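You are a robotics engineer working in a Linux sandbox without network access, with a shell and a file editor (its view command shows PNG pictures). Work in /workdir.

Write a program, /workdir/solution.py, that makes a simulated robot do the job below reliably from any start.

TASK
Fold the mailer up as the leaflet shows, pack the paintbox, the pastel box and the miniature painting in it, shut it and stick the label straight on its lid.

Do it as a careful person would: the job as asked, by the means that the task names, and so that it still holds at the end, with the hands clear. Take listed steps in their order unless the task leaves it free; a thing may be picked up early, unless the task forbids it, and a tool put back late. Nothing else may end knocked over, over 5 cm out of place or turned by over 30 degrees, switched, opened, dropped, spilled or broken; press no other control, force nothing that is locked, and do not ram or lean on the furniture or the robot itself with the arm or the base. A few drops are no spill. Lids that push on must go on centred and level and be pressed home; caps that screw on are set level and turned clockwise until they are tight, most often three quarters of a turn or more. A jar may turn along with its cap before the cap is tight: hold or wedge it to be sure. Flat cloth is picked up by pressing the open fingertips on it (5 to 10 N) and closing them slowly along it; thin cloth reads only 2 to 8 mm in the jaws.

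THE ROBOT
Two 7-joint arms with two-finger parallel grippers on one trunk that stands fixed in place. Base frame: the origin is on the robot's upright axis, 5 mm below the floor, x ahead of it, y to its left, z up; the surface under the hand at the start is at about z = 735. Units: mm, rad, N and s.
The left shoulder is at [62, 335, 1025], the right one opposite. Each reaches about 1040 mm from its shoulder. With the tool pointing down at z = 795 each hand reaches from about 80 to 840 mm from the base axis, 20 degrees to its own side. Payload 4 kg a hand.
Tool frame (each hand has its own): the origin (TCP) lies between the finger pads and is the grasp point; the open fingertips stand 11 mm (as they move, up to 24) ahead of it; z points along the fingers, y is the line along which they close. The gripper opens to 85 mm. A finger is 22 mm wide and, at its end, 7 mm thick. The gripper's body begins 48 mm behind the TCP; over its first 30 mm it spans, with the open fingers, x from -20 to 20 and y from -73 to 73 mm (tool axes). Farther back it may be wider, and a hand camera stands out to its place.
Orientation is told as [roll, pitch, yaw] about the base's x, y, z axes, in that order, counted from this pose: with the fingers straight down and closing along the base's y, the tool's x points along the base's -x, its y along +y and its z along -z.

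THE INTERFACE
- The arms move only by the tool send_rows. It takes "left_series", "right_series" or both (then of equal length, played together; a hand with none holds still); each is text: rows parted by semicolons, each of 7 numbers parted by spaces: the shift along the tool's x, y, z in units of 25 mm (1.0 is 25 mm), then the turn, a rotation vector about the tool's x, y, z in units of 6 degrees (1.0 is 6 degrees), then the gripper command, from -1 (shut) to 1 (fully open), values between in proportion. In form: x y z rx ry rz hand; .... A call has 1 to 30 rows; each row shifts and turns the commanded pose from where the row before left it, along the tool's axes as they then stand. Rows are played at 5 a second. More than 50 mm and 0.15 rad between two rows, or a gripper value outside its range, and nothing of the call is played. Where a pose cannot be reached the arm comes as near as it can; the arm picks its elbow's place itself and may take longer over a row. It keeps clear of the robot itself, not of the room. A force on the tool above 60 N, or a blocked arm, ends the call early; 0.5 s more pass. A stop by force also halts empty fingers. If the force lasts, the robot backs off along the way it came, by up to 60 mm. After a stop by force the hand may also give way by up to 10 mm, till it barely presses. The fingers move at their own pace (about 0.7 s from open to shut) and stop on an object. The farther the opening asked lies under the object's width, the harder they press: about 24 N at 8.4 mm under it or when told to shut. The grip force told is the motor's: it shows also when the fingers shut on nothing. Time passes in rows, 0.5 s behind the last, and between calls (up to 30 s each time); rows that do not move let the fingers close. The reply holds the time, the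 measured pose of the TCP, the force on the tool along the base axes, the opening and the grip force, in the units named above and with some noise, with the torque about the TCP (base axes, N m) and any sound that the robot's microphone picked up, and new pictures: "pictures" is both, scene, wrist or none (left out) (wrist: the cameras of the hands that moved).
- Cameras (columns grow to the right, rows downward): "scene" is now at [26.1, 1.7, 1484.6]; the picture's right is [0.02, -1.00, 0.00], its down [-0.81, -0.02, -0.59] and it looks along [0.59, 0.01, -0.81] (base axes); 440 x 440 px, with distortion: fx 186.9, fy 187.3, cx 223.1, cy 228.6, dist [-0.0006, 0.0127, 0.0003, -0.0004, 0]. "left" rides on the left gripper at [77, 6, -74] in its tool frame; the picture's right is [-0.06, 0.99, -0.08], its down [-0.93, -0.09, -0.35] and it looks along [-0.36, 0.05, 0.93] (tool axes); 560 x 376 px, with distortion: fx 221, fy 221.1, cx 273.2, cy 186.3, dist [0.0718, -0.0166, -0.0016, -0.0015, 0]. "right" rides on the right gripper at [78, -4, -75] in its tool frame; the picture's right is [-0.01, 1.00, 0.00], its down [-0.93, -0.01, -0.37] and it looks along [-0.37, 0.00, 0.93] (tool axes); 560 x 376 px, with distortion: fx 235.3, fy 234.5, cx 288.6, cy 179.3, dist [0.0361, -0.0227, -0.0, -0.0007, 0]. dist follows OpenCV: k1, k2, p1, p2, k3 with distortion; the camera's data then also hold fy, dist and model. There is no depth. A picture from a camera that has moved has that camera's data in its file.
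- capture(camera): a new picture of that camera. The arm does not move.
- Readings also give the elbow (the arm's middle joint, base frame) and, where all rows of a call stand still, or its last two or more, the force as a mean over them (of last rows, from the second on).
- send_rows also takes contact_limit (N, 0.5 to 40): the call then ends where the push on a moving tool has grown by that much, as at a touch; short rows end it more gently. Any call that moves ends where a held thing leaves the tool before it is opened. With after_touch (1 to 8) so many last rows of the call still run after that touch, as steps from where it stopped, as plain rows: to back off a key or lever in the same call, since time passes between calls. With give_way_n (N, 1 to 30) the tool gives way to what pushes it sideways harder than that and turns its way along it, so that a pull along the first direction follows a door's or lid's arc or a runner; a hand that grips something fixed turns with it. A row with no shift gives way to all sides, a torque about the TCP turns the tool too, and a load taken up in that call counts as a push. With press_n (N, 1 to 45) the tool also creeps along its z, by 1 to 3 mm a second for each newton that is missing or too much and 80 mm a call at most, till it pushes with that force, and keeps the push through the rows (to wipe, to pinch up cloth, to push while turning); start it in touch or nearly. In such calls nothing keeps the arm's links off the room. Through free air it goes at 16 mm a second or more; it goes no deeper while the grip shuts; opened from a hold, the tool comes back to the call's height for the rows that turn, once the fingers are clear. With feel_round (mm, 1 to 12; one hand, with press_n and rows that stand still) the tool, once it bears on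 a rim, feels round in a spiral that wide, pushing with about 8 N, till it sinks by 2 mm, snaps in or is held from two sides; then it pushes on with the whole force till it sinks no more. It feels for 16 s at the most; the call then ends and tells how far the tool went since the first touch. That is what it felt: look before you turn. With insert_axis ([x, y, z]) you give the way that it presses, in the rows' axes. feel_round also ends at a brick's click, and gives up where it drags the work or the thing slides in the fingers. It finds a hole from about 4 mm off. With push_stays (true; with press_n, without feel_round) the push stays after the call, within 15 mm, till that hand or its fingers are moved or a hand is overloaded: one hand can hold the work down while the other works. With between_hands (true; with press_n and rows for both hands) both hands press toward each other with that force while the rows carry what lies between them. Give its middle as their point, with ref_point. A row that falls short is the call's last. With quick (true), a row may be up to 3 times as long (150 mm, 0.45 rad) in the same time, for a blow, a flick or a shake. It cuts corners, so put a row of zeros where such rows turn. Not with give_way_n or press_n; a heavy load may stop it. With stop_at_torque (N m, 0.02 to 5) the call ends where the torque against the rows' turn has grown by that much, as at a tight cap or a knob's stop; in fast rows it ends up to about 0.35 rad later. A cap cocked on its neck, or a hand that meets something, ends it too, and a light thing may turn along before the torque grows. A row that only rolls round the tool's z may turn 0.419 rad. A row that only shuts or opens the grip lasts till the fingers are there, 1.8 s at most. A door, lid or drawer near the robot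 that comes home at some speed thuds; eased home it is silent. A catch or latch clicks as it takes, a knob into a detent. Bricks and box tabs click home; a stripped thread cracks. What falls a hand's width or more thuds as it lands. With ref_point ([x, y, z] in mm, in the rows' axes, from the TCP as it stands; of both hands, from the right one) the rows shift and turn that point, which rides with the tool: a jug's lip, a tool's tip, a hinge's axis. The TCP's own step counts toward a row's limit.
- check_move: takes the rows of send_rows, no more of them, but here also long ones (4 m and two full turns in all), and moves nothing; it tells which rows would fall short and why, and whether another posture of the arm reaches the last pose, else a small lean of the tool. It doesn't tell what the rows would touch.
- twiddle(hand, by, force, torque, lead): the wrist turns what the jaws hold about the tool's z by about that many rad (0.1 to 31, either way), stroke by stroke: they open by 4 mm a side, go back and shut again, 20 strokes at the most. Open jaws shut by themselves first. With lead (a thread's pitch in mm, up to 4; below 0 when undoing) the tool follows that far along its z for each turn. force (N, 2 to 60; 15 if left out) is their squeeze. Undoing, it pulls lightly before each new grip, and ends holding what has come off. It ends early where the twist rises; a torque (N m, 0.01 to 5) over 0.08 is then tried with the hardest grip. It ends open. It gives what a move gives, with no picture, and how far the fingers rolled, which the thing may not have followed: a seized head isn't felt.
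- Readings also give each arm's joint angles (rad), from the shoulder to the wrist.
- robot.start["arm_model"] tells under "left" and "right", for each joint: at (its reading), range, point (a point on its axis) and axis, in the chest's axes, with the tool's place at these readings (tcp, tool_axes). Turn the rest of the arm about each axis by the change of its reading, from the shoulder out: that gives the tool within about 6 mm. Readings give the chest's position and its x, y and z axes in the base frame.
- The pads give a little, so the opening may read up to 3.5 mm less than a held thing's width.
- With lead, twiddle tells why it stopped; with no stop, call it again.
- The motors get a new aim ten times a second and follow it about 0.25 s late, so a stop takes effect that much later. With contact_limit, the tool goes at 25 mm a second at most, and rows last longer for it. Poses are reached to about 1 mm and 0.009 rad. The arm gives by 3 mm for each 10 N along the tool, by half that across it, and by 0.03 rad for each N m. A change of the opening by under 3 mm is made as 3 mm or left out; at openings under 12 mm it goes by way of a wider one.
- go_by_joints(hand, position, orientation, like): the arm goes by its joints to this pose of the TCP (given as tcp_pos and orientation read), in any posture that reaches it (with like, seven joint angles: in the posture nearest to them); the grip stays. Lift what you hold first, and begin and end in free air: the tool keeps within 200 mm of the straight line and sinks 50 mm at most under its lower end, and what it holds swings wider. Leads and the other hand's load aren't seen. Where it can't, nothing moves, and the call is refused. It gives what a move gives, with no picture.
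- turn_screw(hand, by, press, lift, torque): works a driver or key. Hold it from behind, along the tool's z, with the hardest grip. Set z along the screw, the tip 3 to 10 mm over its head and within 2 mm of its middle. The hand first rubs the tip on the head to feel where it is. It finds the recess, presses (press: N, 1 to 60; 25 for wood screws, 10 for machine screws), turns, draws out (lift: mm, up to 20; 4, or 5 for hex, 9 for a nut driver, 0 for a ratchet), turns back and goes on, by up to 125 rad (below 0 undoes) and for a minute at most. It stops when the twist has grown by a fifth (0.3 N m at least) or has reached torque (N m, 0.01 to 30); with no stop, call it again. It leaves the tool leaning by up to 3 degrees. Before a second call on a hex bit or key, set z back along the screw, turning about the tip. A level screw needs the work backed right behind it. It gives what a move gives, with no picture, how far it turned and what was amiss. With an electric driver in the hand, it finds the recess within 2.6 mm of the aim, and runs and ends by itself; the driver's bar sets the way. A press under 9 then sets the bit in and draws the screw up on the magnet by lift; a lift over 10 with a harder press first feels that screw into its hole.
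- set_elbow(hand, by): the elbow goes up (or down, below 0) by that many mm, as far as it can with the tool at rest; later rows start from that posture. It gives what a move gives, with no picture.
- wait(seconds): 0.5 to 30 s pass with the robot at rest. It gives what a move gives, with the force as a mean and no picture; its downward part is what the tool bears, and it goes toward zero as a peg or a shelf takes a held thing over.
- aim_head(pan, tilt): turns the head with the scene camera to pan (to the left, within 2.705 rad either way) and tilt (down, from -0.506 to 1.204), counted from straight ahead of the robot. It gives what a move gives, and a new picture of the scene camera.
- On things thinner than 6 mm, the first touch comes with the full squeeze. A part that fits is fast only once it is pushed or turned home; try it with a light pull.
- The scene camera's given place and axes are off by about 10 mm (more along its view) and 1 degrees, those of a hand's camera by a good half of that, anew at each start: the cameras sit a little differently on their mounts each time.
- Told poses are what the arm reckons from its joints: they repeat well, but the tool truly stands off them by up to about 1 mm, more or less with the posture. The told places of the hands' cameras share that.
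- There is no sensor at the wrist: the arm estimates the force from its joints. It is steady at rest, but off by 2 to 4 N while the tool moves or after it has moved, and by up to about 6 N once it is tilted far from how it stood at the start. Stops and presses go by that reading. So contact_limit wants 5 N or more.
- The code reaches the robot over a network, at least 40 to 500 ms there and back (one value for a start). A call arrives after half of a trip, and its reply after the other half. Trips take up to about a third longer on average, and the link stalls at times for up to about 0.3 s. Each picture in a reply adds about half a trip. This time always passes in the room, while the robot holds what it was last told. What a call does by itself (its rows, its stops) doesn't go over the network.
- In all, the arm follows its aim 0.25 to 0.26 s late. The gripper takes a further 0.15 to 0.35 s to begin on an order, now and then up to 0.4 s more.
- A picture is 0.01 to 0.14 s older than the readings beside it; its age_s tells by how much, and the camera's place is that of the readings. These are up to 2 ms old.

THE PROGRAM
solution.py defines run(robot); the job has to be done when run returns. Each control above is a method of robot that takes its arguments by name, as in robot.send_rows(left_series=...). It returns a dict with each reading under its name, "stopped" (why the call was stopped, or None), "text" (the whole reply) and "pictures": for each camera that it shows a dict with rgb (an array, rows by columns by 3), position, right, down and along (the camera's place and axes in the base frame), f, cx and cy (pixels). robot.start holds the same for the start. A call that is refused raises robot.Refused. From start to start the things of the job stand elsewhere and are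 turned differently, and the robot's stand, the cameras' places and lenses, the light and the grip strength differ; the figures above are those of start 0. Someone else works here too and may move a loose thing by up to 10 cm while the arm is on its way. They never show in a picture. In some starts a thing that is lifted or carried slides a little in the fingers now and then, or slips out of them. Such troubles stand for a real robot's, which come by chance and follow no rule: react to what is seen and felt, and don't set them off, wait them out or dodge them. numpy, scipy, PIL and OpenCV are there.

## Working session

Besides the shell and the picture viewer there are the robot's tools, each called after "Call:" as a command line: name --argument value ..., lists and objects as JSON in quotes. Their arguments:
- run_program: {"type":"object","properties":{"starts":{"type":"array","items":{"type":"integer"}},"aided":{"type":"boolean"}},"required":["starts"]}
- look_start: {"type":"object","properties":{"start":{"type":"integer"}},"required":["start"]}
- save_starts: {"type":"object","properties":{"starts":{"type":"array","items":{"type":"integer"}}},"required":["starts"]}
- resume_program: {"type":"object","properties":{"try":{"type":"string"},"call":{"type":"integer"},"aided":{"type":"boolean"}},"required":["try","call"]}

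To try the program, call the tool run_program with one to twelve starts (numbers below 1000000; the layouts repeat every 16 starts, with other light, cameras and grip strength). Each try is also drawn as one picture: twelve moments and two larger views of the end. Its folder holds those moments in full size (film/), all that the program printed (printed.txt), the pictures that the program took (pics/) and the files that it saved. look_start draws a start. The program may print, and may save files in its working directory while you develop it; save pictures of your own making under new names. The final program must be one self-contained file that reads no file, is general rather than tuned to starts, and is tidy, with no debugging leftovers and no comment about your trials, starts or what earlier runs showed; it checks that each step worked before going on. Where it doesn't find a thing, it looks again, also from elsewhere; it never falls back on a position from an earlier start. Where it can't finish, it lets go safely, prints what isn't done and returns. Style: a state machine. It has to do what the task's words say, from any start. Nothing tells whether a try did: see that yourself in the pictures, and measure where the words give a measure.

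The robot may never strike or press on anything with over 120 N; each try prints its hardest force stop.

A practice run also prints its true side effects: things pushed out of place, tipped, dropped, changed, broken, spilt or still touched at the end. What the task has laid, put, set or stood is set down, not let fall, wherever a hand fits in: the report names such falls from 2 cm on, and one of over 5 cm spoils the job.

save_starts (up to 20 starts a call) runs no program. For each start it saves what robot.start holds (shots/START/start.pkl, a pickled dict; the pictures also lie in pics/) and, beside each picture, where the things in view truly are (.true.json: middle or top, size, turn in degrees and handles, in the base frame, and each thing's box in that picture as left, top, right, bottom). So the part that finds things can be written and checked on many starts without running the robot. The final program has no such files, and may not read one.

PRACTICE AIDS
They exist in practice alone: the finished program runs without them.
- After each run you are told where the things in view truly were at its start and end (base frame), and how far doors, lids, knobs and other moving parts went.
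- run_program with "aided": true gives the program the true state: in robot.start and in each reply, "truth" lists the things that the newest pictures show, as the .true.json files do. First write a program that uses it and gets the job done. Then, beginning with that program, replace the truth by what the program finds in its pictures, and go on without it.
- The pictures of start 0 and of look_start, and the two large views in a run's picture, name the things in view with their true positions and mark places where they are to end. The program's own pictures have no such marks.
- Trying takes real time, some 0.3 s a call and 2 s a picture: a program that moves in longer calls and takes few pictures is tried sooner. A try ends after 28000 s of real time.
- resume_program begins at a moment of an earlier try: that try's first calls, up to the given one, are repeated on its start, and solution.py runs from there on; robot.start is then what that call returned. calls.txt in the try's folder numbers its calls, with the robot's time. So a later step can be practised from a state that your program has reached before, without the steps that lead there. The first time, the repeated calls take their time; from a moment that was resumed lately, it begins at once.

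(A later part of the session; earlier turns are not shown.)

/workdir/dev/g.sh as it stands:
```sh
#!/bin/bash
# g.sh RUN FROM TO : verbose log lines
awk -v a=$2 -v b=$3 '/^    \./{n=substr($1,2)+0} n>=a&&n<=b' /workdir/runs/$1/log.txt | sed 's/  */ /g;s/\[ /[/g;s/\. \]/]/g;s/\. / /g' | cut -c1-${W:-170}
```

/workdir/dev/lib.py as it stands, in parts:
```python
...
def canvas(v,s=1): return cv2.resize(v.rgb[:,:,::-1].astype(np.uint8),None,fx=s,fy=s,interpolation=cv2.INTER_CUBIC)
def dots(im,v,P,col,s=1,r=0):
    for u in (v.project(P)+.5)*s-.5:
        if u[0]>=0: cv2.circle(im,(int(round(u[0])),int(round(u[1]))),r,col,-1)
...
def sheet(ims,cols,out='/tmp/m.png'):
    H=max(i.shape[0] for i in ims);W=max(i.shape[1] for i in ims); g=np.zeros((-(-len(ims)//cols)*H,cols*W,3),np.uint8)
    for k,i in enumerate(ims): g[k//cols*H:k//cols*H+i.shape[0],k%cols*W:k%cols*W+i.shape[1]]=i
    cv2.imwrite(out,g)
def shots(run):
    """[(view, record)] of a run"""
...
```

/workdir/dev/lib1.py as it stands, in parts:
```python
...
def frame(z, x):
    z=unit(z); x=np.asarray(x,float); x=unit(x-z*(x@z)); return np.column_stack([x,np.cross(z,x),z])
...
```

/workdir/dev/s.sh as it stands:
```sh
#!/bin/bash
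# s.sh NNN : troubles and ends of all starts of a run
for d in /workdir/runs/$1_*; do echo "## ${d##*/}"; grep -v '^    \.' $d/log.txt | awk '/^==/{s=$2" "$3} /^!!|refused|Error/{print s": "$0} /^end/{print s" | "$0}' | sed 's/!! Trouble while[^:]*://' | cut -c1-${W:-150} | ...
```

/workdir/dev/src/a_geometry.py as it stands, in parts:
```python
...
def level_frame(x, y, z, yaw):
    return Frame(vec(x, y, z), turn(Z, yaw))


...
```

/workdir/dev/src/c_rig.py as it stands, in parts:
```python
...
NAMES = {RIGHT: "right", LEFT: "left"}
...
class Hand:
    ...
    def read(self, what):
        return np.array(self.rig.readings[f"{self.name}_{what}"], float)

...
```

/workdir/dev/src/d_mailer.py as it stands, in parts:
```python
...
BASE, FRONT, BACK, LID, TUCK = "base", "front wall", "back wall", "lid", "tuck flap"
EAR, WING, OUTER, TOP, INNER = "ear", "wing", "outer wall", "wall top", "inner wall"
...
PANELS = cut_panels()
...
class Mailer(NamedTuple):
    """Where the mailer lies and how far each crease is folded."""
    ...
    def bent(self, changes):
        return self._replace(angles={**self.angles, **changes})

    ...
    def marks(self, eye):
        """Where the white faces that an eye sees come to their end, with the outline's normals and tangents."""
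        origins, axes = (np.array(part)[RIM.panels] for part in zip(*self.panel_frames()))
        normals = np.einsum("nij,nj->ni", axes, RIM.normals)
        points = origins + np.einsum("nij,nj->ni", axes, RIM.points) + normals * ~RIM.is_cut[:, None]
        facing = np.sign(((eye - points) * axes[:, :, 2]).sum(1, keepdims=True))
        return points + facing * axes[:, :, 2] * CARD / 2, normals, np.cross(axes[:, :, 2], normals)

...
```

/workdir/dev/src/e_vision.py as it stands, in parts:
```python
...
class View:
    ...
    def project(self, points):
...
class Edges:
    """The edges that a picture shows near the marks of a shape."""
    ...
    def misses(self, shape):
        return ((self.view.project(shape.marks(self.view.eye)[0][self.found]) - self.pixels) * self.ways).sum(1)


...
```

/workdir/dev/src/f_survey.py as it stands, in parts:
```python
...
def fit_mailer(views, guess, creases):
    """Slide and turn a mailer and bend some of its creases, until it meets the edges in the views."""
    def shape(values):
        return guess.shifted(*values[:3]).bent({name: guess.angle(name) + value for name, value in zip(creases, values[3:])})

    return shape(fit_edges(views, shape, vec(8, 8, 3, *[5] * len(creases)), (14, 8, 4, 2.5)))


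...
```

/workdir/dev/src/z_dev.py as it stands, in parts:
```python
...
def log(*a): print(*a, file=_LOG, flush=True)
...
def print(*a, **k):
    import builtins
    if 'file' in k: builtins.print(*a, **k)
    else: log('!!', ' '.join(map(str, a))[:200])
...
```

```bash
cd /workdir; dev/s.sh 057; grep -v '^    \.' runs/057_start42/log.txt | sed -n '/ALIGN_BLANK/,$p' | sed 's/  */ /g;s/\[ /[/g;s/ tilt0//;s/ cpu.*//' | cut -c1-210
```

```text
## 057_start41
MAKE_ROOM #55:    refused go_by_joints it found no way there; nothing moved
RIGHT_EARS #360:  an ear still stands out
RIGHT_SIDE #427:  the tabs did not click home
RIGHT_SIDE #481:  the tabs did not click home
LEFT_EARS #574:  an ear still stands out
LEFT_EARS #638:  a pose is out of reach
LEFT_SIDE #701:  the left arm has no free way to where it is needed
LEFT_SIDE #722:  the left arm has no free way to where it is needed
LEFT_SIDE #746:  the left arm has no free way to where it is needed
LEFT_SIDE #770:  the left arm has no free way to where it is needed
LEFT_SIDE #795:  the left arm has no free way to where it is needed
LEFT_SIDE #816:  the left arm has no free way to where it is needed
LEFT_SIDE #816: !! Not done: rolling and locking the left side; sliding the mailer to where it is shut; packing the miniature painting; packing the pa
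LEFT_SIDE #816 | end #830 t1844 real 21952..24919 cpu 189
## 057_start42
RIGHT_SIDE #377:  the tabs did not click home
LEFT_EARS #493:    refused go_by_joints it found no way there; nothing moved
LEFT_EARS #493:  an ear still stands out
PACK_PASTELS #668:  the pastel box slipped out of the fingers
FINISH #937: !! The mailer is packed, shut and labelled.
FINISH #937 | end #939 t1793 real 21926..24884 cpu 156
## 057_start45
RIGHT_EARS #364:  an ear still stands out
RIGHT_SIDE #432:  the tabs did not click home
LEFT_EARS #535:  an ear still stands out
SECOND_WING #803:  the wing still stands out
SECOND_WING #849:  the wing still stands out
SECOND_WING #903:  the wing still stands out
SECOND_WING #937:  the wing still stands out
SECOND_WING #982:  the wing still stands out
SECOND_WING #1016:  the wing still stands out
SECOND_WING #1016: !! Not done: creasing the lid's second wing; creasing the tuck flap; shutting the lid; peeling the label off; laying the label on t
SECOND_WING #1016 | end #1041 t2046 real 21925..25522 cpu 241
## 057_start47
RIGHT_EARS #331:  an ear still stands out
RIGHT_EARS #331:  the left arm has no free way to where it is needed
RIGHT_EARS #331: !! Not done: folding the right ears in; rolling and locking the right side; sliding the mailer to the left hand; folding the left ear
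RIGHT_EARS #331 | end #370 t742 real 21925..23206 cpu 163
## 057_start49
MAKE_ROOM #56:  the fingers did not get hold of the miniature painting
RIGHT_EARS #422:  an ear still stands out
RIGHT_SIDE #489:  the tabs did not click home
LEFT_EARS #595:    refused go_by_joints it found no way there; nothing moved
LEFT_EARS #595:  an ear still stands out
LEFT_EARS #632:  an ear still stands out
LEFT_EARS #666:  an ear still stands out
LEFT_EARS #700:  an ear still stands out
LEFT_EARS #736:  an ear still stands out
SECOND_WING #995:  the wing still stands out
SECOND_WING #1045:  the wing still stands out
SECOND_WING #1085:  the wing still stands out
SECOND_WING #1123:  the wing still stands out
SECOND_WING #1163:  the wing still stands out
SECOND_WING #1204:  the wing still stands out
SECOND_WING #1204: !! Not done: creasing the lid's second wing; creasing the tuck flap; shutting the lid; peeling the label off; laying the label on t
SECOND_WING #1204 | end #1236 t2660 real 21938..26635 cpu 286
== ALIGN_BLANK #110 t198
 I a0.98 #118 [509. -20.] -125.7 err[-0.6 0. -0.3] -0.3 
 I a0.98 #135 [528. 49.] -121.9 err[0.3 -0.3 -0.3] -0.1 
== RAISE_FRONT #135 t239
 I a0.98 #145 [529. 49.] -121.9 err[0.1 -0.6 -0.3] -0.1 
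 I a0.96 #186 [530. 48.] -121.4 err[0. -0.6 -0.3] 0.4 FW=27(28)
== RAISE_BACK #186 t322
 I a0.97 #205 [530. 47.] -121.4 err[-0.7 0.1 -0.3] 0.4 FW=27(28)
 I a0.88 #241 [532. 48.] -119.5 err[0.4 0.2 -0.3] -0.5 BW=38(39) FW=27(28) L=2(1)
== CREASE_BACK #241 t419
 I a0.90 #254 [532. 48.] -119.5 err[-0.6 -0. -0.3] -0.5 BW=38(38) FW=27(28) L=2(1)
 I a0.83 #276 [531. 49.] -119.8 err[-0.2 -0.1 -0.3] -0.2 BW=86(87) FW=27(28) L=2 LBE=-11(-11) RBE=-11
== CREASE_FRONT #276 t476
 I a0.74 #300 [536. 46.] -118.1 err[-0.5 -0.5 -0.3] 0.1 BW=86(86) FW=86(86) L=2 LBE=-11(-11) LFE=-7(-8) RBE=-11 RFE=-7
== ALIGN_RIGHT #300 t519
 I a0.83 #308 [537. 47.] -118.1 err[0.2 -0.7 -0.3] 0.1 BW=86 FW=85(86) L=2(1) LBE=-11 LFE=-8(-8) RBE=-11(-11) RFE=-7(-8)
 I a0.91 #324 [516. 83.] -94.5 err[-0.3 -0.8 -0.3] 0.5 BW=79 FW=85 LBE=-11 LFE=-7(-8) RBE=-11(-11) RFE=-7(-8)
 I a0.84 #340 [513. 86.] -90.9 err[0.4 -1.3 -0.3] -0.1 BW=79 FW=84(85) LBE=-11 LFE=-7(-8) RBE=-11(-11) RFE=-7(-8)
== RIGHT_EARS #340 t578
 I a0.80 #350 [512. 86.] -90.8 err[-0. -0.3 -0.3] -0.2 BW=78(79) FW=85(85) LBE=-11(-11) LFE=-6(-8) RBE=-11 RFE=-7(-8)
 I a0.77 #363 [512. 86.] -90.9 err[0.5 -0.5 -0.3] -0.1 BW=77(78) FW=85(85) LBE=-11(-11) LFE=-8(-8) RBE=93(93) RFE=-7
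 I a0.72 #377 [520. 110.] -86.3 err[0.9 -0.5 -0.3] 0.3 BW=77(78) FW=76(77) LBE=-11(-11) LFE=-7(-7) RBE=93(93) RFE=95(95)
== RIGHT_SIDE #377 t669
 I a0.74 #389 [520. 110.] -86.3 err[-0.2 -0.3 -0.3] 0.3 BW=77(78) FW=76(77) LBE=-11(-11) LFE=-7(-7) RBE=93(93) RFE=95(95)
!! Trouble while rolling and locking the right side: the tabs did not click home
 I a0.82 #439 [521. 123.] -87.7 err[-0.2 0.4 -0.3] -0.3 BW=81(82) FW=81(82) LBE=-11 LFE=-7 RBE=93(86) RFE=53(88) RIW=70(77) ROW=67(68) RWT=46(36)
== RIGHT_SIDE #439 t776
 I a0.55 #453 [522. 124.] -87.1 err[1.3 0.4 -0.3] 0.1 BW=104(82) FW=81(82) L=11(0) LBE=124(-11) LFE=-7(-7) RBE=93(83) RFE=56(88) RIW=68 ROW=48 RWT=40
 # 468 ['heard: click, click']
== ALIGN_LEFT #468 t850
 I a0.80 #479 [521. 125.] -87.2 err[-1.2 0.4 0.7] 0.2 BW=86(87) FW=87(87) LBE=-11 LFE=-8
 I a0.72 #493 [568. -27.] -81.9 err[-0.7 0.6 1.7] -0.1 tilt1 BW=88(88) FW=86(88) LBE=-11 LFE=-7
== LEFT_EARS #493 t898
 I a0.81 #500 [567. -26.] -81.5 err[-0.1 0.8 0.7] 0.5 tilt1 BW=88(88) FW=87(88) LBE=-11 LFE=-8
 refused go_by_joints it found no way there; nothing moved
 refused go_by_joints it found no way there; nothing moved
 I a0.78 #517 [566. -25.] -81.7 err[-0.6 0.3 0.7] 0.7 BW=88(88) FW=88(88) LBE=34 LFE=-7
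!! Trouble while folding the left ears in: an ear still stands out
 I a0.79 #530 [564. -23.] -81.0 err[-0.5 -0.5 -0.3] 0.0 BW=88 FW=88 LBE=91(91) LFE=-7(-7)
== LEFT_EARS #530 t974
 I a0.79 #541 [564. -23.] -81.3 err[-0.1 -0.1 -0.3] 0.3 BW=88(88) FW=88(88) LBE=43 LFE=-7
 I a0.75 #556 [564. -23.] -81.6 err[0.3 -0. -0.3] 0.6 BW=88(88) FW=88(88) LBE=91 LFE=-7
 I a0.77 #569 [564. -23.] -81.6 err[0.1 0.3 -0.3] 0.6 BW=88(88) FW=91(91) LBE=91 LFE=93
== LEFT_SIDE #569 t1067
 I a0.76 #576 [564. -23.] -81.6 err[-0.1 -0.7 -0.3] 0.6 BW=88(88) FW=91(91) LBE=91 LFE=93
 # 603 ['stopped in row 14 (left hand): the held thing left the tool; the commanded pose is now the measured one']
 # 611 ['heard: click, click']
== ALIGN_TRAY #614 t1150
 I a0.64 #626 [564. -23.] -81.6 err[-0.5 -0.8 -0.3] 0.6 BW=89(89) FW=91(91)
 I a0.68 #636 [510. 60.] -73.8 err[-0.3 -0.9 0.7] -0.2 tilt1 BW=89(89) FW=91(91)
== PACK_PAINTING #636 t1192
 I a0.68 #648 [509. 61.] -73.9 err[0.9 -0.5 -0.3] -0.1 BW=89(90) FW=90(91)
== PACK_PASTELS #668 t1258
 I a0.68 #676 [509. 61.] -73.9 err[0.6 -0.3 -0.3] -0.1 BW=89 FW=90(91) min[0 -2 11] y-90 t0
 # 684 ['stopped in row 5 (left hand): the held thing left the tool; the commanded pose is now the measured one']
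!! Trouble while packing the pastel box: the pastel box slipped out of the fingers
 I a0.68 #697 [509. 61.] -73.9 err[0.9 -0.3 -0.3] -0.1 BW=89(90) FW=90(91) min[0 -2 11] y-90 t0
== PACK_PASTELS #697 t1294
 I a0.68 #703 [509. 61.] -74.0 err[0.9 -0.3 -0.3] -0.0 BW=89 FW=90(91) min[0 -2 11] y-90 t0
== PACK_PAINTBOX #724 t1333
 I a0.69 #732 [509. 61.] -74.0 err[0.7 -0.2 -0.3] -0.0 BW=89 FW=90(91) min[0 -2 11] y-90 t0 pas[0 -3 26] y90 t0
== FIRST_WING #750 t1374
 I a0.73 #761 [510. 60.] -73.4 err[-0.8 -0.4 -0.3] -0.6 BW=89(90) FW=90(90) min[0 -2 11] y-91 t0 pas[0 -3 26] y90 t0 pai[0 -10 41] y179 t0
 I a0.68 #774 [509. 61.] -73.4 err[0.1 -0.1 -0.3] -0.6 BW=88(89) FW=90(90) RLW=92 min[1 -2 11] y-91 t0 pas[0 -3 26] y89 t0 pai[0 -10 41] y179 t0
== SECOND_WING #774 t1436
 I a0.66 #793 [509. 61.] -73.7 err[0.2 -0.7 -0.3] -0.3 BW=89(89) FW=90(90) RLW=91(92) min[0 -2 11] y-90 t0 pas[1 -3 26] y90 t0 pai[1 -9 41] y180 t0
 I a0.56 #810 [509. 61.] -74.0 err[0. -0.1 -0.3] -0.0 BW=86(89) FW=90(90) L=3(-1) LLW=92 RLW=90(92) min[-1 -2 11] y-90 t0 pas[0 -3 26] y90 t0 pai[0 -10 41] y180 t0
== CREASE_TUCK #810 t1518
 I a0.55 #817 [509. 61.] -73.9 err[-1.4 -0.2 -0.3] -0.1 BW=86(89) FW=90(90) L=3(-1) LLW=32 RLW=90(92) min[-1 -1 11] y-90 t0 pas[0 -3 26] y90 t0 pai[0 -9 41] y180 t0
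 I a0.52 #833 [509. 60.] -73.6 err[-2.1 -0.2 -0.3] -0.4 BW=86(89) FW=89(89) L=4(-1) LLW=32 RLW=94(92) TF=51(53) min[-3 -2 11] y-90 t0 pas[-2 -3 26] y90 t0 pai[-2 -10 41] y180 t0
== SHUT #833 t1568
 I a0.57 #844 [508. 61.] -73.7 err[-0.4 -0.6 -0.3] -0.3 BW=87 FW=89(90) L=3(-1) LLW=32(92) RLW=91(92) TF=51(53) min[-1 -2 11] y-90 t0 pas[0 -3 26] y90 t0 pai[0 -9 41] y180 t0
 I a0.56 #865 [503. 60.] -73.0 err[-1.6 0.2 -0.3] -0.0 BW=91(91) FW=90(89) L=91(91) LLW=84(92) RLW=91 TF=90(88) min[-2 -1 11] y-90 t0 pas[-2 -2 26] y90 t0 pai[-1 -8 41] y180 t0
== PEEL #865 t1654
== LAY #883 t1701
== SMOOTH #897 t1737
 I a0.55 #937 [502. 61.] -72.9 err[-2.6 -0.6 -0.3] -0.1 BW=91(91) FW=90(89) L=91(92) LLW=81(92) RLW=48 TF=124(88) min[-3 -2 11] y-90 t0 pas[-3 -2 26] y90 t0 pai[-2 -9 41] y180 t0 lab[23 -2 71] y-0 t2
== FINISH #937 t1782
!! The mailer is packed, shut and labelled.
end #939 t1793 real 21926..24884
```

View /workdir/runs/057_start42/film.png

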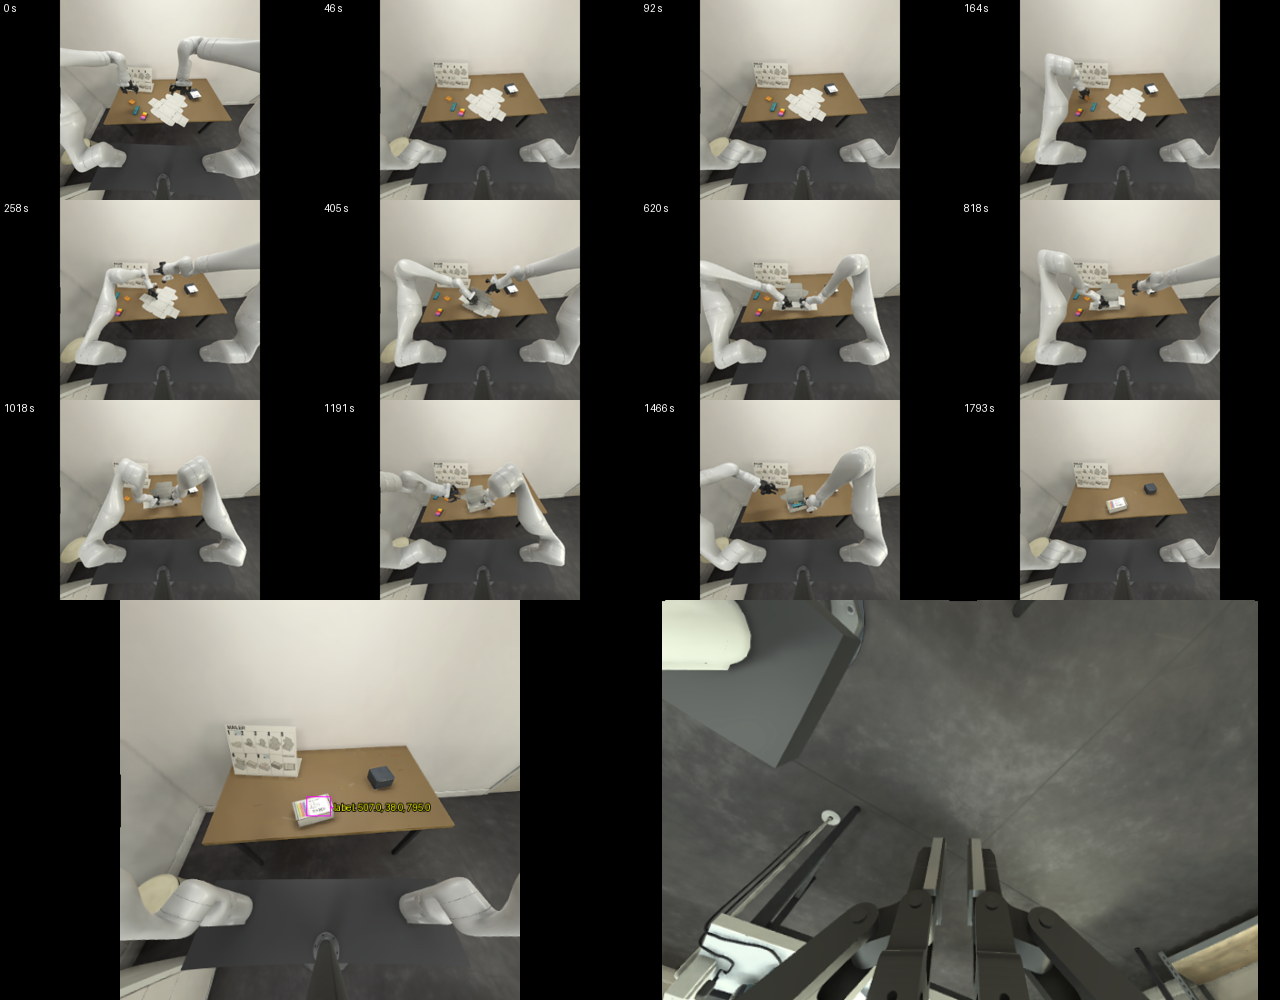

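```bash
cd /workdir; cat > dev/l.sh <<'E'
#!/bin/bash
# l.sh RUN FROMSTATE TOSTATE : state log
grep -v '^    \.' /workdir/runs/$1/log.txt | awk -v a="== $2" -v b="== $3" 'index($0,a)==1{p=1} index($0,b)==1{exit} p' | sed 's/  */ /g;s/\[ /[/g;s/ tilt0//;s/ cpu.*//;s/\.\]/]/;s/\. / /;s/!! Trouble while[^:]*:/!!/' | ( [ -z "$E" ] && sed 's/err\[[^]]*\] [-0-9.]*//' || cat ) | cut -c1-${W:-200}
E
chmod +x dev/l.sh; for s in 41 45 47 49; do echo "## $s"; dev/l.sh 057_start$s ALIGN_RIGHT ALIGN_LEFT | sed 's/ L[BF]E=[^ ]*//g'; done
```

```text
## 41
== ALIGN_RIGHT #318 t644
 I a0.82 #324 [493 -94] -110.7  BW=87(87) FW=86(87) L=2 RBE=-13 RFE=-9
 I a0.86 #344 [527 38] -93.9  BW=79(79) FW=85(86) RBE=-13(-14) RFE=-9(-9)
 I a0.85 #360 [530 54] -90.8  BW=78 FW=85(85) RBE=-13(-14) RFE=-9(-9)
== RIGHT_EARS #360 t720
 I a0.67 #370 [527 53] -90.6  BW=78(78) FW=85(85) RBE=-14 RFE=-9(-9)
 I a0.75 #383 [528 54] -90.7  BW=80(80) FW=85(85) RBE=92(92) RFE=-9
 I a0.75 #397 [537 78] -85.0  BW=80(80) FW=87(87) RBE=92(92) RFE=54(54)
!! an ear still stands out
 I a0.85 #407 [539 79] -85.4  BW=80(80) FW=87(87) RBE=92(92) RFE=72(54)
== RIGHT_EARS #407 t845
 I a0.75 #417 [537 78] -85.0  BW=80(80) FW=87(87) RBE=92(92) RFE=55(54)
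 I a0.69 #427 [537 79] -85.0  BW=80(80) FW=82(82) RBE=92(92) RFE=92(91)
== RIGHT_SIDE #427 t894
 I a0.69 #433 [537 79] -85.0  BW=80(80) FW=82(82) RBE=92(92) RFE=91(91)
!! the tabs did not click home
 I a0.78 #481 [537 85] -86.4  BW=82(82) FW=82(83) RBE=48(87) RFE=110(87) RIW=68(73) ROW=75(76) RWT=48(42)
== RIGHT_SIDE #481 t999
 I a0.70 #494 [540 74] -83.9  BW=82(83) FW=83(83) RBE=21 RFE=108(86) RIW=70 ROW=51 RWT=37
!! the tabs did not click home
 I a0.82 #522 [540 75] -84.7  BW=82(83) FW=83(83) RBE=60(90) RFE=8(90) RIW=64(104) ROW=88(90) RWT=118(75)
== RIGHT_SIDE #522 t1097
 I a0.71 #537 [539 75] -84.5  BW=83(83) FW=83(83) RBE=125 RFE=-16(90) RIW=64(105) ROW=89(90) RWT=118
 # 551 ['heard: click, click']
## 45
== ALIGN_RIGHT #324 t548
 I a0.81 #332 [456 55] -95.6  BW=86 FW=86(87) L=2(1) RBE=-12(-12) RFE=56(-9)
 I a0.79 #348 [500 109] -91.0  BW=81 FW=86(86) RBE=-11(-12) RFE=-9(-9)
 I a0.79 #364 [506 115] -90.3  BW=81 FW=86(86) RBE=-11(-12) RFE=-9(-9)
== RIGHT_EARS #364 t608
 I a0.77 #374 [506 115] -90.2  BW=80(81) FW=86(86) RBE=-12 RFE=-9(-9)
 I a0.76 #387 [507 115] -90.3  BW=80(80) FW=86(86) RBE=92(92) RFE=-9
 I a0.75 #401 [518 144] -81.8  BW=80(80) FW=87(87) RBE=92(92) RFE=52(52)
!! an ear still stands out
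 I a0.80 #412 [518 144] -82.0  BW=80(80) FW=87(87) RBE=93(92) RFE=62(52)
== RIGHT_EARS #412 t717
 I a0.75 #422 [517 144] -81.8  BW=80(80) FW=87(87) RBE=92(92) RFE=53(52)
 I a0.75 #432 [517 144] -81.7  BW=79(80) FW=82(82) RBE=92(92) RFE=92(91)
== RIGHT_SIDE #432 t762
 I a0.74 #438 [517 144] -81.7  BW=79(80) FW=81(82) RBE=92(92) RFE=92(91)
 # 461 ['stopped in row 14 (right hand): the held thing left the tool; the commanded pose is now the measured one']
!! the tabs did not click home
 I a0.81 #486 [517 145] -82.3  BW=83(83) FW=83(83) RBE=64(90) RFE=-8(90) RIW=92(105) ROW=88(90) RWT=45(74)
== RIGHT_SIDE #486 t853
 I a0.68 #501 [517 146] -82.1  BW=82(83) FW=82(83) RBE=101 RFE=104(90) RIW=93(106) ROW=89(90) RWT=93
 # 514 ['heard: click, click']
## 47
== ALIGN_RIGHT #289 t573
 I a0.88 #295 [446 -4] -100.7  BW=86(86) FW=87(87) L=2 RBE=-12 RFE=-11
 I a0.86 #315 [500 76] -92.0  BW=80(80) FW=86 RBE=-12(-12) RFE=-11(-10)
 I a0.79 #331 [507 84] -90.5  BW=80 FW=86(86) RBE=-12(-12) RFE=-11(-10)
== RIGHT_EARS #331 t638
 I a0.78 #341 [506 85] -90.4  BW=79(80) FW=86(86) RBE=-13 RFE=-11(-10)
 I a0.77 #354 [508 86] -90.5  BW=78(78) FW=86(86) RBE=93(93) RFE=-11
 I a0.69 #368 [520 118] -77.8  BW=117(78) FW=87(87) L=2(0) RBE=92(93) RFE=53(52)
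!! an ear still stands out
!! the left arm has no free way to where it is needed
!! the left arm has no free way to where it is needed
!! the left arm has no free way to where it is needed
!! the left arm has no free way to where it is needed
!! the left arm has no free way to where it is needed
!! Not done: folding the right ears in; rolling and locking the right side; sliding the mailer to the left hand; folding the left ears in; rolling and locking the left side; sliding the mailer to wher
end #370 t742 real 21925..23206
## 49
== ALIGN_RIGHT #379 t749
 I a0.79 #386 [453 -86] -113.6  BW=86(86) FW=86(86) L=2 RBE=-12 RFE=-8
 I a0.75 #406 [504 92] -93.9  BW=77(77) FW=85(85) RBE=-12(-12) RFE=-8(-8)
 I a0.82 #422 [509 113] -90.8  BW=77 FW=84(85) RBE=-12(-12) RFE=-7(-8)
== RIGHT_EARS #422 t822
 I a0.76 #432 [508 113] -90.7  BW=76(77) FW=85(85) RBE=-12 RFE=-8(-8)
 I a0.74 #446 [508 113] -90.7  BW=78(79) FW=85(85) RBE=94(94) RFE=-8
 I a0.69 #461 [519 141] -84.7  BW=79(79) FW=86(87) RBE=94(94) RFE=52(52)
!! an ear still stands out
 I a0.86 #469 [520 141] -84.8  BW=78(79) FW=86(87) RBE=94(94) RFE=53(52)
== RIGHT_EARS #469 t938
 I a0.70 #479 [519 141] -84.7  BW=78(79) FW=86(87) RBE=94(94) RFE=52(52)
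 I a0.70 #489 [519 141] -84.6  BW=78(79) FW=82(82) RBE=94(94) RFE=91(91)
== RIGHT_SIDE #489 t985
 I a0.68 #495 [519 141] -84.6  BW=78(79) FW=82(82) RBE=94(94) RFE=91(91)
 # 519 ['stopped in row 14 (right hand): the held thing left the tool; the commanded pose is now the measured one']
!! the tabs did not click home
 I a0.79 #542 [519 142] -84.8  BW=82(83) FW=82(83) RBE=-20(90) RFE=-12(90) RIW=72(110) ROW=89(90) RWT=45(69)
== RIGHT_SIDE #542 t1085
 I a0.50 #557 [518 142] -84.8  BW=82(83) FW=82(83) RBE=24(88) RFE=94(88) RIW=70 ROW=51 RWT=36
 # 573 ['heard: click, click']
```

```bash
cd /workdir; dev/g.sh 057_start45 333 344 | cut -c1-120; dev/g.sh 057_start45 365 396 | grep -v look | cut -c1-100
```

```text
 .333 t565 s drag:1838 l[-204.3 -10.1 74.1] F[1 1 0] g0.0 s0.62
 .334 t567 s drag:1838 r[204.3 -10 74.7] F[-1 2 0] g0.0 s0.50
 .335 t568 s drag:1840 r[205.6 -10.1 10] F[0 1 -1] g0.0 s0.46 l[-204.7 -9.8 9.9] F[1 1 0] g0.0 s0.57
 .336 t570 s drag:1842 r[204.9 -10.5 4.7] F[1 1 15] g0.0 s0.45 l[-205.3 -10.4 4.4] F[-2 1 15] g0.0 s0.56
 .337 t574 s drag:1843 r[140 55.4 4.5] F[6 -2 18] g0.0 s0.78 l[-269.5 14.4 4.4] F[7 -4 16] g0.0 s0.66
 .338 t575 s drag:1844 r[140.7 55.6 13.2] F[-1 1 -2] g0.0 s0.77 l[-269.4 14.2 12.9] F[0 0 -2] g0.0 s0.66
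 .339 t576 s withdraw:1619 r[141.7 55.8 14] F[0 1 -2] g0.0 s0.77
 .340 t577 s withdraw:1622 r[153.3 56.7 82.7] F[0 1 -2] g0.0 s0.80
 .341 t578 s withdraw:1619 l[-269.4 14.1 12.6] F[0 0 -2] g0.0 s0.66
 .342 t579 s withdraw:1622 l[-280.6 12 82.3] F[1 -2 -2] g0.0 s0.71
 .343 t582 s reach:1605 l[-189.4 14.4 183.6] F[0 -2 -5] g0.0 s0.87
 .344 t583 w look:1670
 .365 t611 s reach:1605 l[-28.9 -11.2 65.9] F[-1 0 -2] g0.0 s0.68
 .366 t612 s follow:1613 l[-30.7 -9.4 11.7] F[1 0 0] g0.0 s0.66
 .367 t613 s follow:1613 l[-31.1 -10.1 6.1] F[1 0 -2] g0.0 s0.66
 .368 t615 s pin:1635 l[-31.3 -9.9 3.9] F[-2 0 26] g0.0 s0.65
 .369 t617 s reach:1605 r[190.2 14.8 184.2] F[2 -1 0] g0.0 s0.62
 .372 t620 s reach:1605 r[147.3 -43.2 252.4] F[1 1 -1] g0.0 s0.47
 I a0.77 #374 [506 115.] -90.2 err[0.2 1 0.1] 0.2 tilt0 BW=80(81) FW=86(86) LBE=-12(-12) LFE=-9(-9) 
 .375 t627 g reach:1605 r[190.2 324.5 346.8] F[2 0 -2] g0.0 s1.00
 .376 t631 g reach:1605 r[164.4 111.4 45.2] F[1 0 0] g0.0 s0.67
 .377 t632 s reach:1605 r[164.2 111.6 45.6] F[1 0 0] g0.0 s0.67
 .378 t639 s follow:1613 r[70.7 24.8 11.8] F[1 -1 -1] g0.0 s0.51
 .379 t640 s follow:1613 r[58.5 31.9 11] F[2 0 -2] g0.0 s0.56
 .380 t651 w overfold:2007
 .381 t654 s follow:1613 r[181.6 26 34.3] F[-1 0 -2] g0.0 s0.64
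 .382 t656 s reach:1605 r[161.3 55.2 216] F[1 0 -1] g0.0 s0.78
 .385 t659 s reach:1605 r[113.2 -19.7 280.7] F[0 1 -2] g0.0 s0.42
 I a0.76 #387 [507 115.] -90.3 err[0.5 -0.2 0.1] 0.3 tilt0 BW=80(80) FW=86(86) LBE=-12(-12) LFE=-9(-
 .388 t667 g reach:1605 r[-94.7 -165.2 467.9] F[0 1 -1] g0.0 s0.54
 .389 t671 g reach:1605 r[3 -169.3 77.9] F[1 2 0] g0.0 s0.76
 .390 t673 g reach:1605 r[133.6 -107.2 52.9] F[0 1 -1] g0.0 s0.63
 .391 t674 s reach:1605 r[133.6 -108.1 53.2] F[0 1 0] g0.0 s0.62
 .392 t680 s follow:1613 r[88.4 -13.3 10.3] F[31 1 8] g0.0 s0.81
 .393 t682 s follow:1613 r[78.9 -20.3 10.6] F[31 2 5] g0.0 s0.81
 .394 t692 w overfold:2007
 .395 t695 s follow:1613 r[186.3 -26.4 28.7] F[1 1 -2] g0.0 s0.68
 .396 t697 s reach:1605 r[158 55 220.] F[1 1 -1] g0.0 s0.60
```

```bash
cd /workdir; dev/g.sh 057_start45 459 474 | cut -c1-80; dev/g.sh 057_start45 505 517 | cut -c1-80;  dev/g.sh 057_start42 417 428 | cut -c1-80; dev/g.sh 057_start42 602 614 | cut -c1-80
```

```text
 .459 t800 s follow:1613 r[241 -4.8 6.9] F[3 1 -1] g14.0 s0.94
 .460 t802 s follow:1613 r[234.9 -4.6 8.6] F[0 0 0] g14.0 s0.97
 # 461 ['stopped in row 14 (right hand): the held thing left the tool; the comma
 .461 t805 s follow:1613 r[194.2 -5 91.7] F[1 2 -2] g0.0 s0.95
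 .462 t809 s follow:1613 r[104.9 -10.4 119] F[1 0 0] g0.0 s0.41 l[-31.8 -8.7 3.5
 .463 t815 s follow:1613 r[89.1 19.7 40.7] F[0 -2 0] g20.0 s0.80
 .464 t817 s follow:1613 r[81.6 20.4 40.2] F[2 2 -1] g36.9 s0.80
 .465 t818 s follow:1613 r[81.8 20 20.9] F[1 1 2] g36.9 s0.81
 .466 t821 s follow:1613 r[94.2 20.3 18.5] F[5 1 0] g9.2 s0.81
 .467 t823 s follow:1613 r[94.2 20.2 18.5] F[-2 4 -4] g9.2 s0.81
 .468 t824 s follow:1613 r[94.2 20.1 18.6] F[-2 3 -5] g9.2 s0.81
 .469 t827 s roll_side:2045 r[94.2 20.2 18.5] F[0 0 24] g9.2 s0.83
 .470 t829 s roll_side:2045 r[94.3 20.5 16.9] F[0 -1 37] g9.2 s0.83
 .471 t831 s roll_side:2045 r[94 20.3 15.6] F[0 1 43] g9.2 s0.83
 .472 t833 s roll_side:2045 r[94.1 19.5 14.5] F[0 2 51] g9.6 s0.84
 .473 t836 s roll_side:2045 r[94.2 19.1 13.9] F[-2 6 28] g9.2 s0.84
!! Trouble while rolling and locking the right side: the tabs did not click home
 .474 t837 s withdraw:1619 r[94.5 18.3 13.9] F[-2 2 0] g9.2 s0.84
 .505 t907 s follow:1613 r[91 20 38.] F[3 -1 -3] g19.6 s0.75
 .506 t908 s follow:1613 r[82.2 20 39] F[2 0 0] g37.2 s0.81
 .507 t910 s follow:1613 r[84.1 19.7 21.4] F[4 0 5] g36.9 s0.81
 .508 t914 s follow:1613 r[94.7 21.4 17.8] F[5 2 1] g9.2 s0.82
 .509 t915 s follow:1613 r[95 20 17.9] F[-1 4 -4] g9.2 s0.82
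 .510 t917 s follow:1613 r[95 19.8 17.9] F[-2 2 -4] g9.2 s0.82
 .511 t920 s roll_side:2045 r[95.2 19.6 17.9] F[0 -1 24] g9.2 s0.84
 .512 t922 s roll_side:2045 r[95.2 19.9 16.2] F[0 -2 34] g9.2 s0.83
 .513 t924 s roll_side:2045 r[95.3 20 15] F[-1 -1 43] g9.6 s0.83
 # 514 ['heard: click, click']
 .514 t926 s roll_side:2045 r[95.4 19.9 14.2] F[-1 0 50] g9.6 s0.83
 .515 t928 s roll_side:2045 r[95.3 19 13.3] F[-3 3 27] g9.6 s0.84
== ALIGN_LEFT #515 t928 cpu137
 .516 t930 s withdraw:1619 l[-30.7 -11 5.2] F[-1 0 0] g0.0 s0.58
 .517 t931 s withdraw:1622 l[-67.2 -12 64.3] F[0 0 -3] g0.0 s0.59
 .417 t737 s follow:1613 r[86.2 21.3 23.7] F[-4 3 5] g27.7 s0.59
 .418 t739 s follow:1613 r[87.3 21.4 23.5] F[2 1 5] g25.5 s0.59
 .419 t741 s follow:1613 r[88.4 21.2 23.3] F[1 1 5] g23.2 s0.59
 .420 t744 s roll_side:2045 r[94.8 21.6 18.9] F[1 -2 28] g9.5 s0.61
 .421 t746 s roll_side:2045 r[94.4 21.5 16.7] F[1 0 37] g10.4 s0.62
 .422 t748 s roll_side:2045 r[95.1 21.7 16.1] F[0 1 46] g9.2 s0.62
 .423 t750 s roll_side:2045 r[95 21.7 15.7] F[-1 2 54] g9.5 s0.62
 .424 t753 s roll_side:2045 r[95 21.4 15.5] F[0 2 31] g9.2 s0.63
!! Trouble while rolling and locking the right side: the tabs did not click home
 .425 t754 s withdraw:1619 r[95 21.3 15.6] F[1 1 1] g9.2 s0.63
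 .426 t756 s withdraw:1621 r[93.1 21.5 17.1] F[-1 2 1] g27.7 s0.63
 .427 t757 s withdraw:1622 r[93.6 -9.8 79] F[-2 -1 -2] g27.7 s0.62
 .428 t758 s withdraw:1619 l[-29.7 -9.8 5] F[-2 0 3] g0.0 s0.39
 .602 t1117 s follow:1613 l[-234.6 -5.6 8] F[-3 1 3] g14.0 s0.69
 # 603 ['stopped in row 14 (left hand): the held thing left the tool; the comman
 .603 t1121 s follow:1613 l[-193.6 -5.7 91.8] F[-1 0 0] g0.0 s0.67
 .604 t1124 s follow:1613 r[95.6 19.3 14.9] F[-1 -1 25] g9.5 s0.60 l[-104.7 -10.
 .605 t1131 s follow:1613 l[-89.4 18.8 39.9] F[-1 -5 3] g21.3 s0.62
 .606 t1133 s follow:1613 l[-81.7 19.7 40.1] F[-2 -1 0] g36.4 s0.67
 .607 t1135 s follow:1613 l[-83.2 19.4 21.3] F[-5 -2 7] g36.7 s0.68
 .608 t1138 s follow:1613 l[-94.3 19.2 21.7] F[-7 -2 6] g9.2 s0.68
 .609 t1140 s follow:1613 l[-94.4 19.2 21.7] F[0 -2 3] g9.2 s0.68
 .610 t1141 s follow:1613 l[-94.4 19.2 21.6] F[1 -2 2] g9.2 s0.68
 # 611 ['heard: click, click']
 .611 t1144 s roll_side:2045 l[-94.5 19.7 19.3] F[-2 -4 30] g9.5 s0.68
 .612 t1146 s roll_side:2045 l[-94.5 20.2 14.5] F[-1 -1 34] g9.5 s0.67
 .613 t1148 s roll_side:2045 l[-94.4 20.1 13.8] F[0 0 41] g9.5 s0.67
 .614 t1150 s roll_side:2045 l[-94.7 19.6 13.1] F[-1 -1 28] g9.5 s0.68
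== ALIGN_TRAY #614 t1150 cpu113
```

```bash
cd /workdir; cat dev/lib.py | cut -c1-200; python3 - <<'E'
exec(open('/workdir/dev/lib.py').read())
import re
for s in (45,47):
    o=[]
    for l in open(f'/workdir/runs/057_start{s}/shots.txt'):
        d=eval(l,{**globals(),'array':np.array,'inf':np.inf}); T=d['truth']
        if 250<d['n']<390: o.append('%d:%s/%s'%(d['n'],T.get('mailer back wall',{}).get('now',''),T.get('mailer front wall',{}).get('now','')))
    print(*o)
E
```

```text
# dev helper: loads the modules into one namespace
import glob,json,pickle,sys,time,numpy as np,cv2
for _f in sorted(glob.glob('/workdir/dev/src/[a-y]_*.py')): exec(compile(open(_f).read(),_f,'exec'))
np.set_printoptions(precision=1,suppress=True,linewidth=200,legacy="1.25")
class _S:
    class Refused(Exception): pass
    def __init__(s,n): s.start=pickle.load(open(f'/workdir/shots/{n}/start.pkl','rb'))
def shot(n):
    rig=Rig(_S(n)); c,r=(np.concatenate(p) for p in zip(*(h.balls() for h in rig.hands.values())))
    T={t['name']:t for k in ('left','right','scene') for t in json.load(open(f'/workdir/shots/{n}/pics/000_{k}.true.json'))['things']}
    return rig,{k:View(p,np.zeros(7),c,r) for k,p in rig.robot.start['pictures'].items()},T
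def canvas(v,s=1): return cv2.resize(v.rgb[:,:,::-1].astype(np.uint8),None,fx=s,fy=s,interpolation=cv2.INTER_CUBIC)
def dots(im,v,P,col,s=1,r=0):
    for u in (v.project(P)+.5)*s-.5:
        if u[0]>=0: cv2.circle(im,(int(round(u[0])),int(round(u[1]))),r,col,-1)
def wire(im,v,b,col,s=1):
    C=np.array(list(product(*zip(b.low,b.high))),float)
    for i in range(8):
        for k in (1,2,4):
            if not i&k: dots(im,v,b.frame.point(np.linspace(C[i],C[i|k],40)),col,s)
def sheet(ims,cols,out='/tmp/m.png'):
    H=max(i.shape[0] for i in ims);W=max(i.shape[1] for i in ims); g=np.zeros((-(-len(ims)//cols)*H,cols*W,3),np.uint8)
    for k,i in enumerate(ims): g[k//cols*H:k//cols*H+i.shape[0],k%cols*W:k%cols*W+i.shape[1]]=i
    cv2.imwrite(out,g)
def shots(run):
    """[(view, record)] of a run"""
    d=glob.glob(f'/workdir/runs/{run}*')[0]; recs=[eval(l,{**globals(),'array':np.array,'inf':np.inf}) for l in open(d+'/shots.txt')]
    files=sorted(glob.glob(d+'/pics/*.png'),key=lambda f:int(f.split('/')[-1].split('_')[0])); files=[f for f in files if '/000_' not in f]; out=[]
    for r in recs[::-1]:
        while r['camera'] not in files[-1].split('/')[-1]: files.pop()
        f=files.pop(); p=json.load(open(f[:-4]+'.json')); p['rgb']=cv2.imread(f)[:,:,::-1]
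        class R: start=r['readings']
        rig=Rig(R); r['file']=f; r['rig']=rig
        out.append((View(p,np.r_[r["job"]["mounts"][r["camera"]],0][:7],*(np.concatenate(q) for q in zip(*(h.balls() for h in rig.hands.values())))),r))
    return out[::-1]
260:38.6/27.6 263:38.6/27.6 272:38.5/27.6 275:38.5/27.6 295:87.2/ 298:87.2/27.6 321:86.8/86.7 324:86.8/86.7 329:/86.7 332:/86.7 345:/ 348:/86.1 361:/ 364:/86.1 371:80.9/86.1 374:80.9/86.1 384:80.2/86.1 387:80.2/86.1
261:87.1/ 264:87.1/28.3 286:86.5/87.0 289:86.5/87.0 292:86.5/87.0 295:86.5/87.0 312:/ 315:80.1/ 328:/ 331:/86.2 338:79.7/86.2 341:79.7/86.2 351:78.2/86.2 354:78.2/86.2 365:78.4/87.2 368:78.4/87.2
```

```bash
cd /workdir; cat >> dev/lib.py <<'E'
def _short(n): return ''.join(w[0] for w in n.split()[1:]).upper()
def mine(k):
    if isinstance(k, str): return _short('m ' + k)
    return NAMES[k[1]][0].upper() + (k[2][0].upper() + 'E' if k[0] == EAR else 'LW' if k[0] == WING else _short('m ' + k[0]))
def inspections(run):
    """[(n, views, guess job, true mailer)]; angles not in view are taken from the nearest earlier/later record"""
    S=shots(run); ns={int(l.split('#')[1].split()[0]) for l in open(glob.glob(f'/workdir/runs/{run}*')[0]+'/log.txt') if l.startswith('   I a')}; out=[]
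    for i,(v,r) in enumerate(S):
        if r['n'] in ns:
            k=i
            while S[k-1][1]['n'] not in ns and S[k-1][1]['camera']==r['camera'] and i-k<NV-1: k-=1
            g=r['job']['mailer']; T={}
            for _,q in S[k:i+1]: T.update(q['truth'])
            A={_short(n):t['now'] for n,t in T.items() if 'now' in t}
            out.append((r['n'],[a for a,_ in S[k:i+1]],r['job'],Mailer(level_frame(*T['mailer']['centre'][:2],g.frame.o[2],T['mailer']['yaw']),{c:A[mine(c)] for c in PANELS if mine(c) in A})))
    return out
NV=2
def overlay(v,m,s=2,pad=25):
    im=canvas(v,s); e=Edges(v,m,2.5); P=m.marks(v.eye)[0]; dots(im,v,P[e.sought],(0,0,255),s,1); dots(im,v,P[e.found[abs(e.misses(m))<1.3]],(0,200,0),s,1)
    U=v.project(P); a=np.maximum(U.min(0)-pad,0).astype(int)*s; b=(U.max(0)+pad).astype(int)*s
    return im[a[1]:b[1],a[0]:b[0]]
E
python3 - <<'E'
exec(open('/workdir/dev/lib.py').read())
I={n:(v,j,t) for n,v,j,t in inspections('057_start42')}
ims=[]
for n,ch in ((817,{(WING,-1):92,BACK:89,LID:-1}),(517,{})):
    v,j,t=I[n]; m=j['mailer'].bent(ch); m=fit_mailer(v,m,[]); ims+=[overlay(a,m) for a in v]
sheet(ims,2)
E
```

```text
(no output)
```

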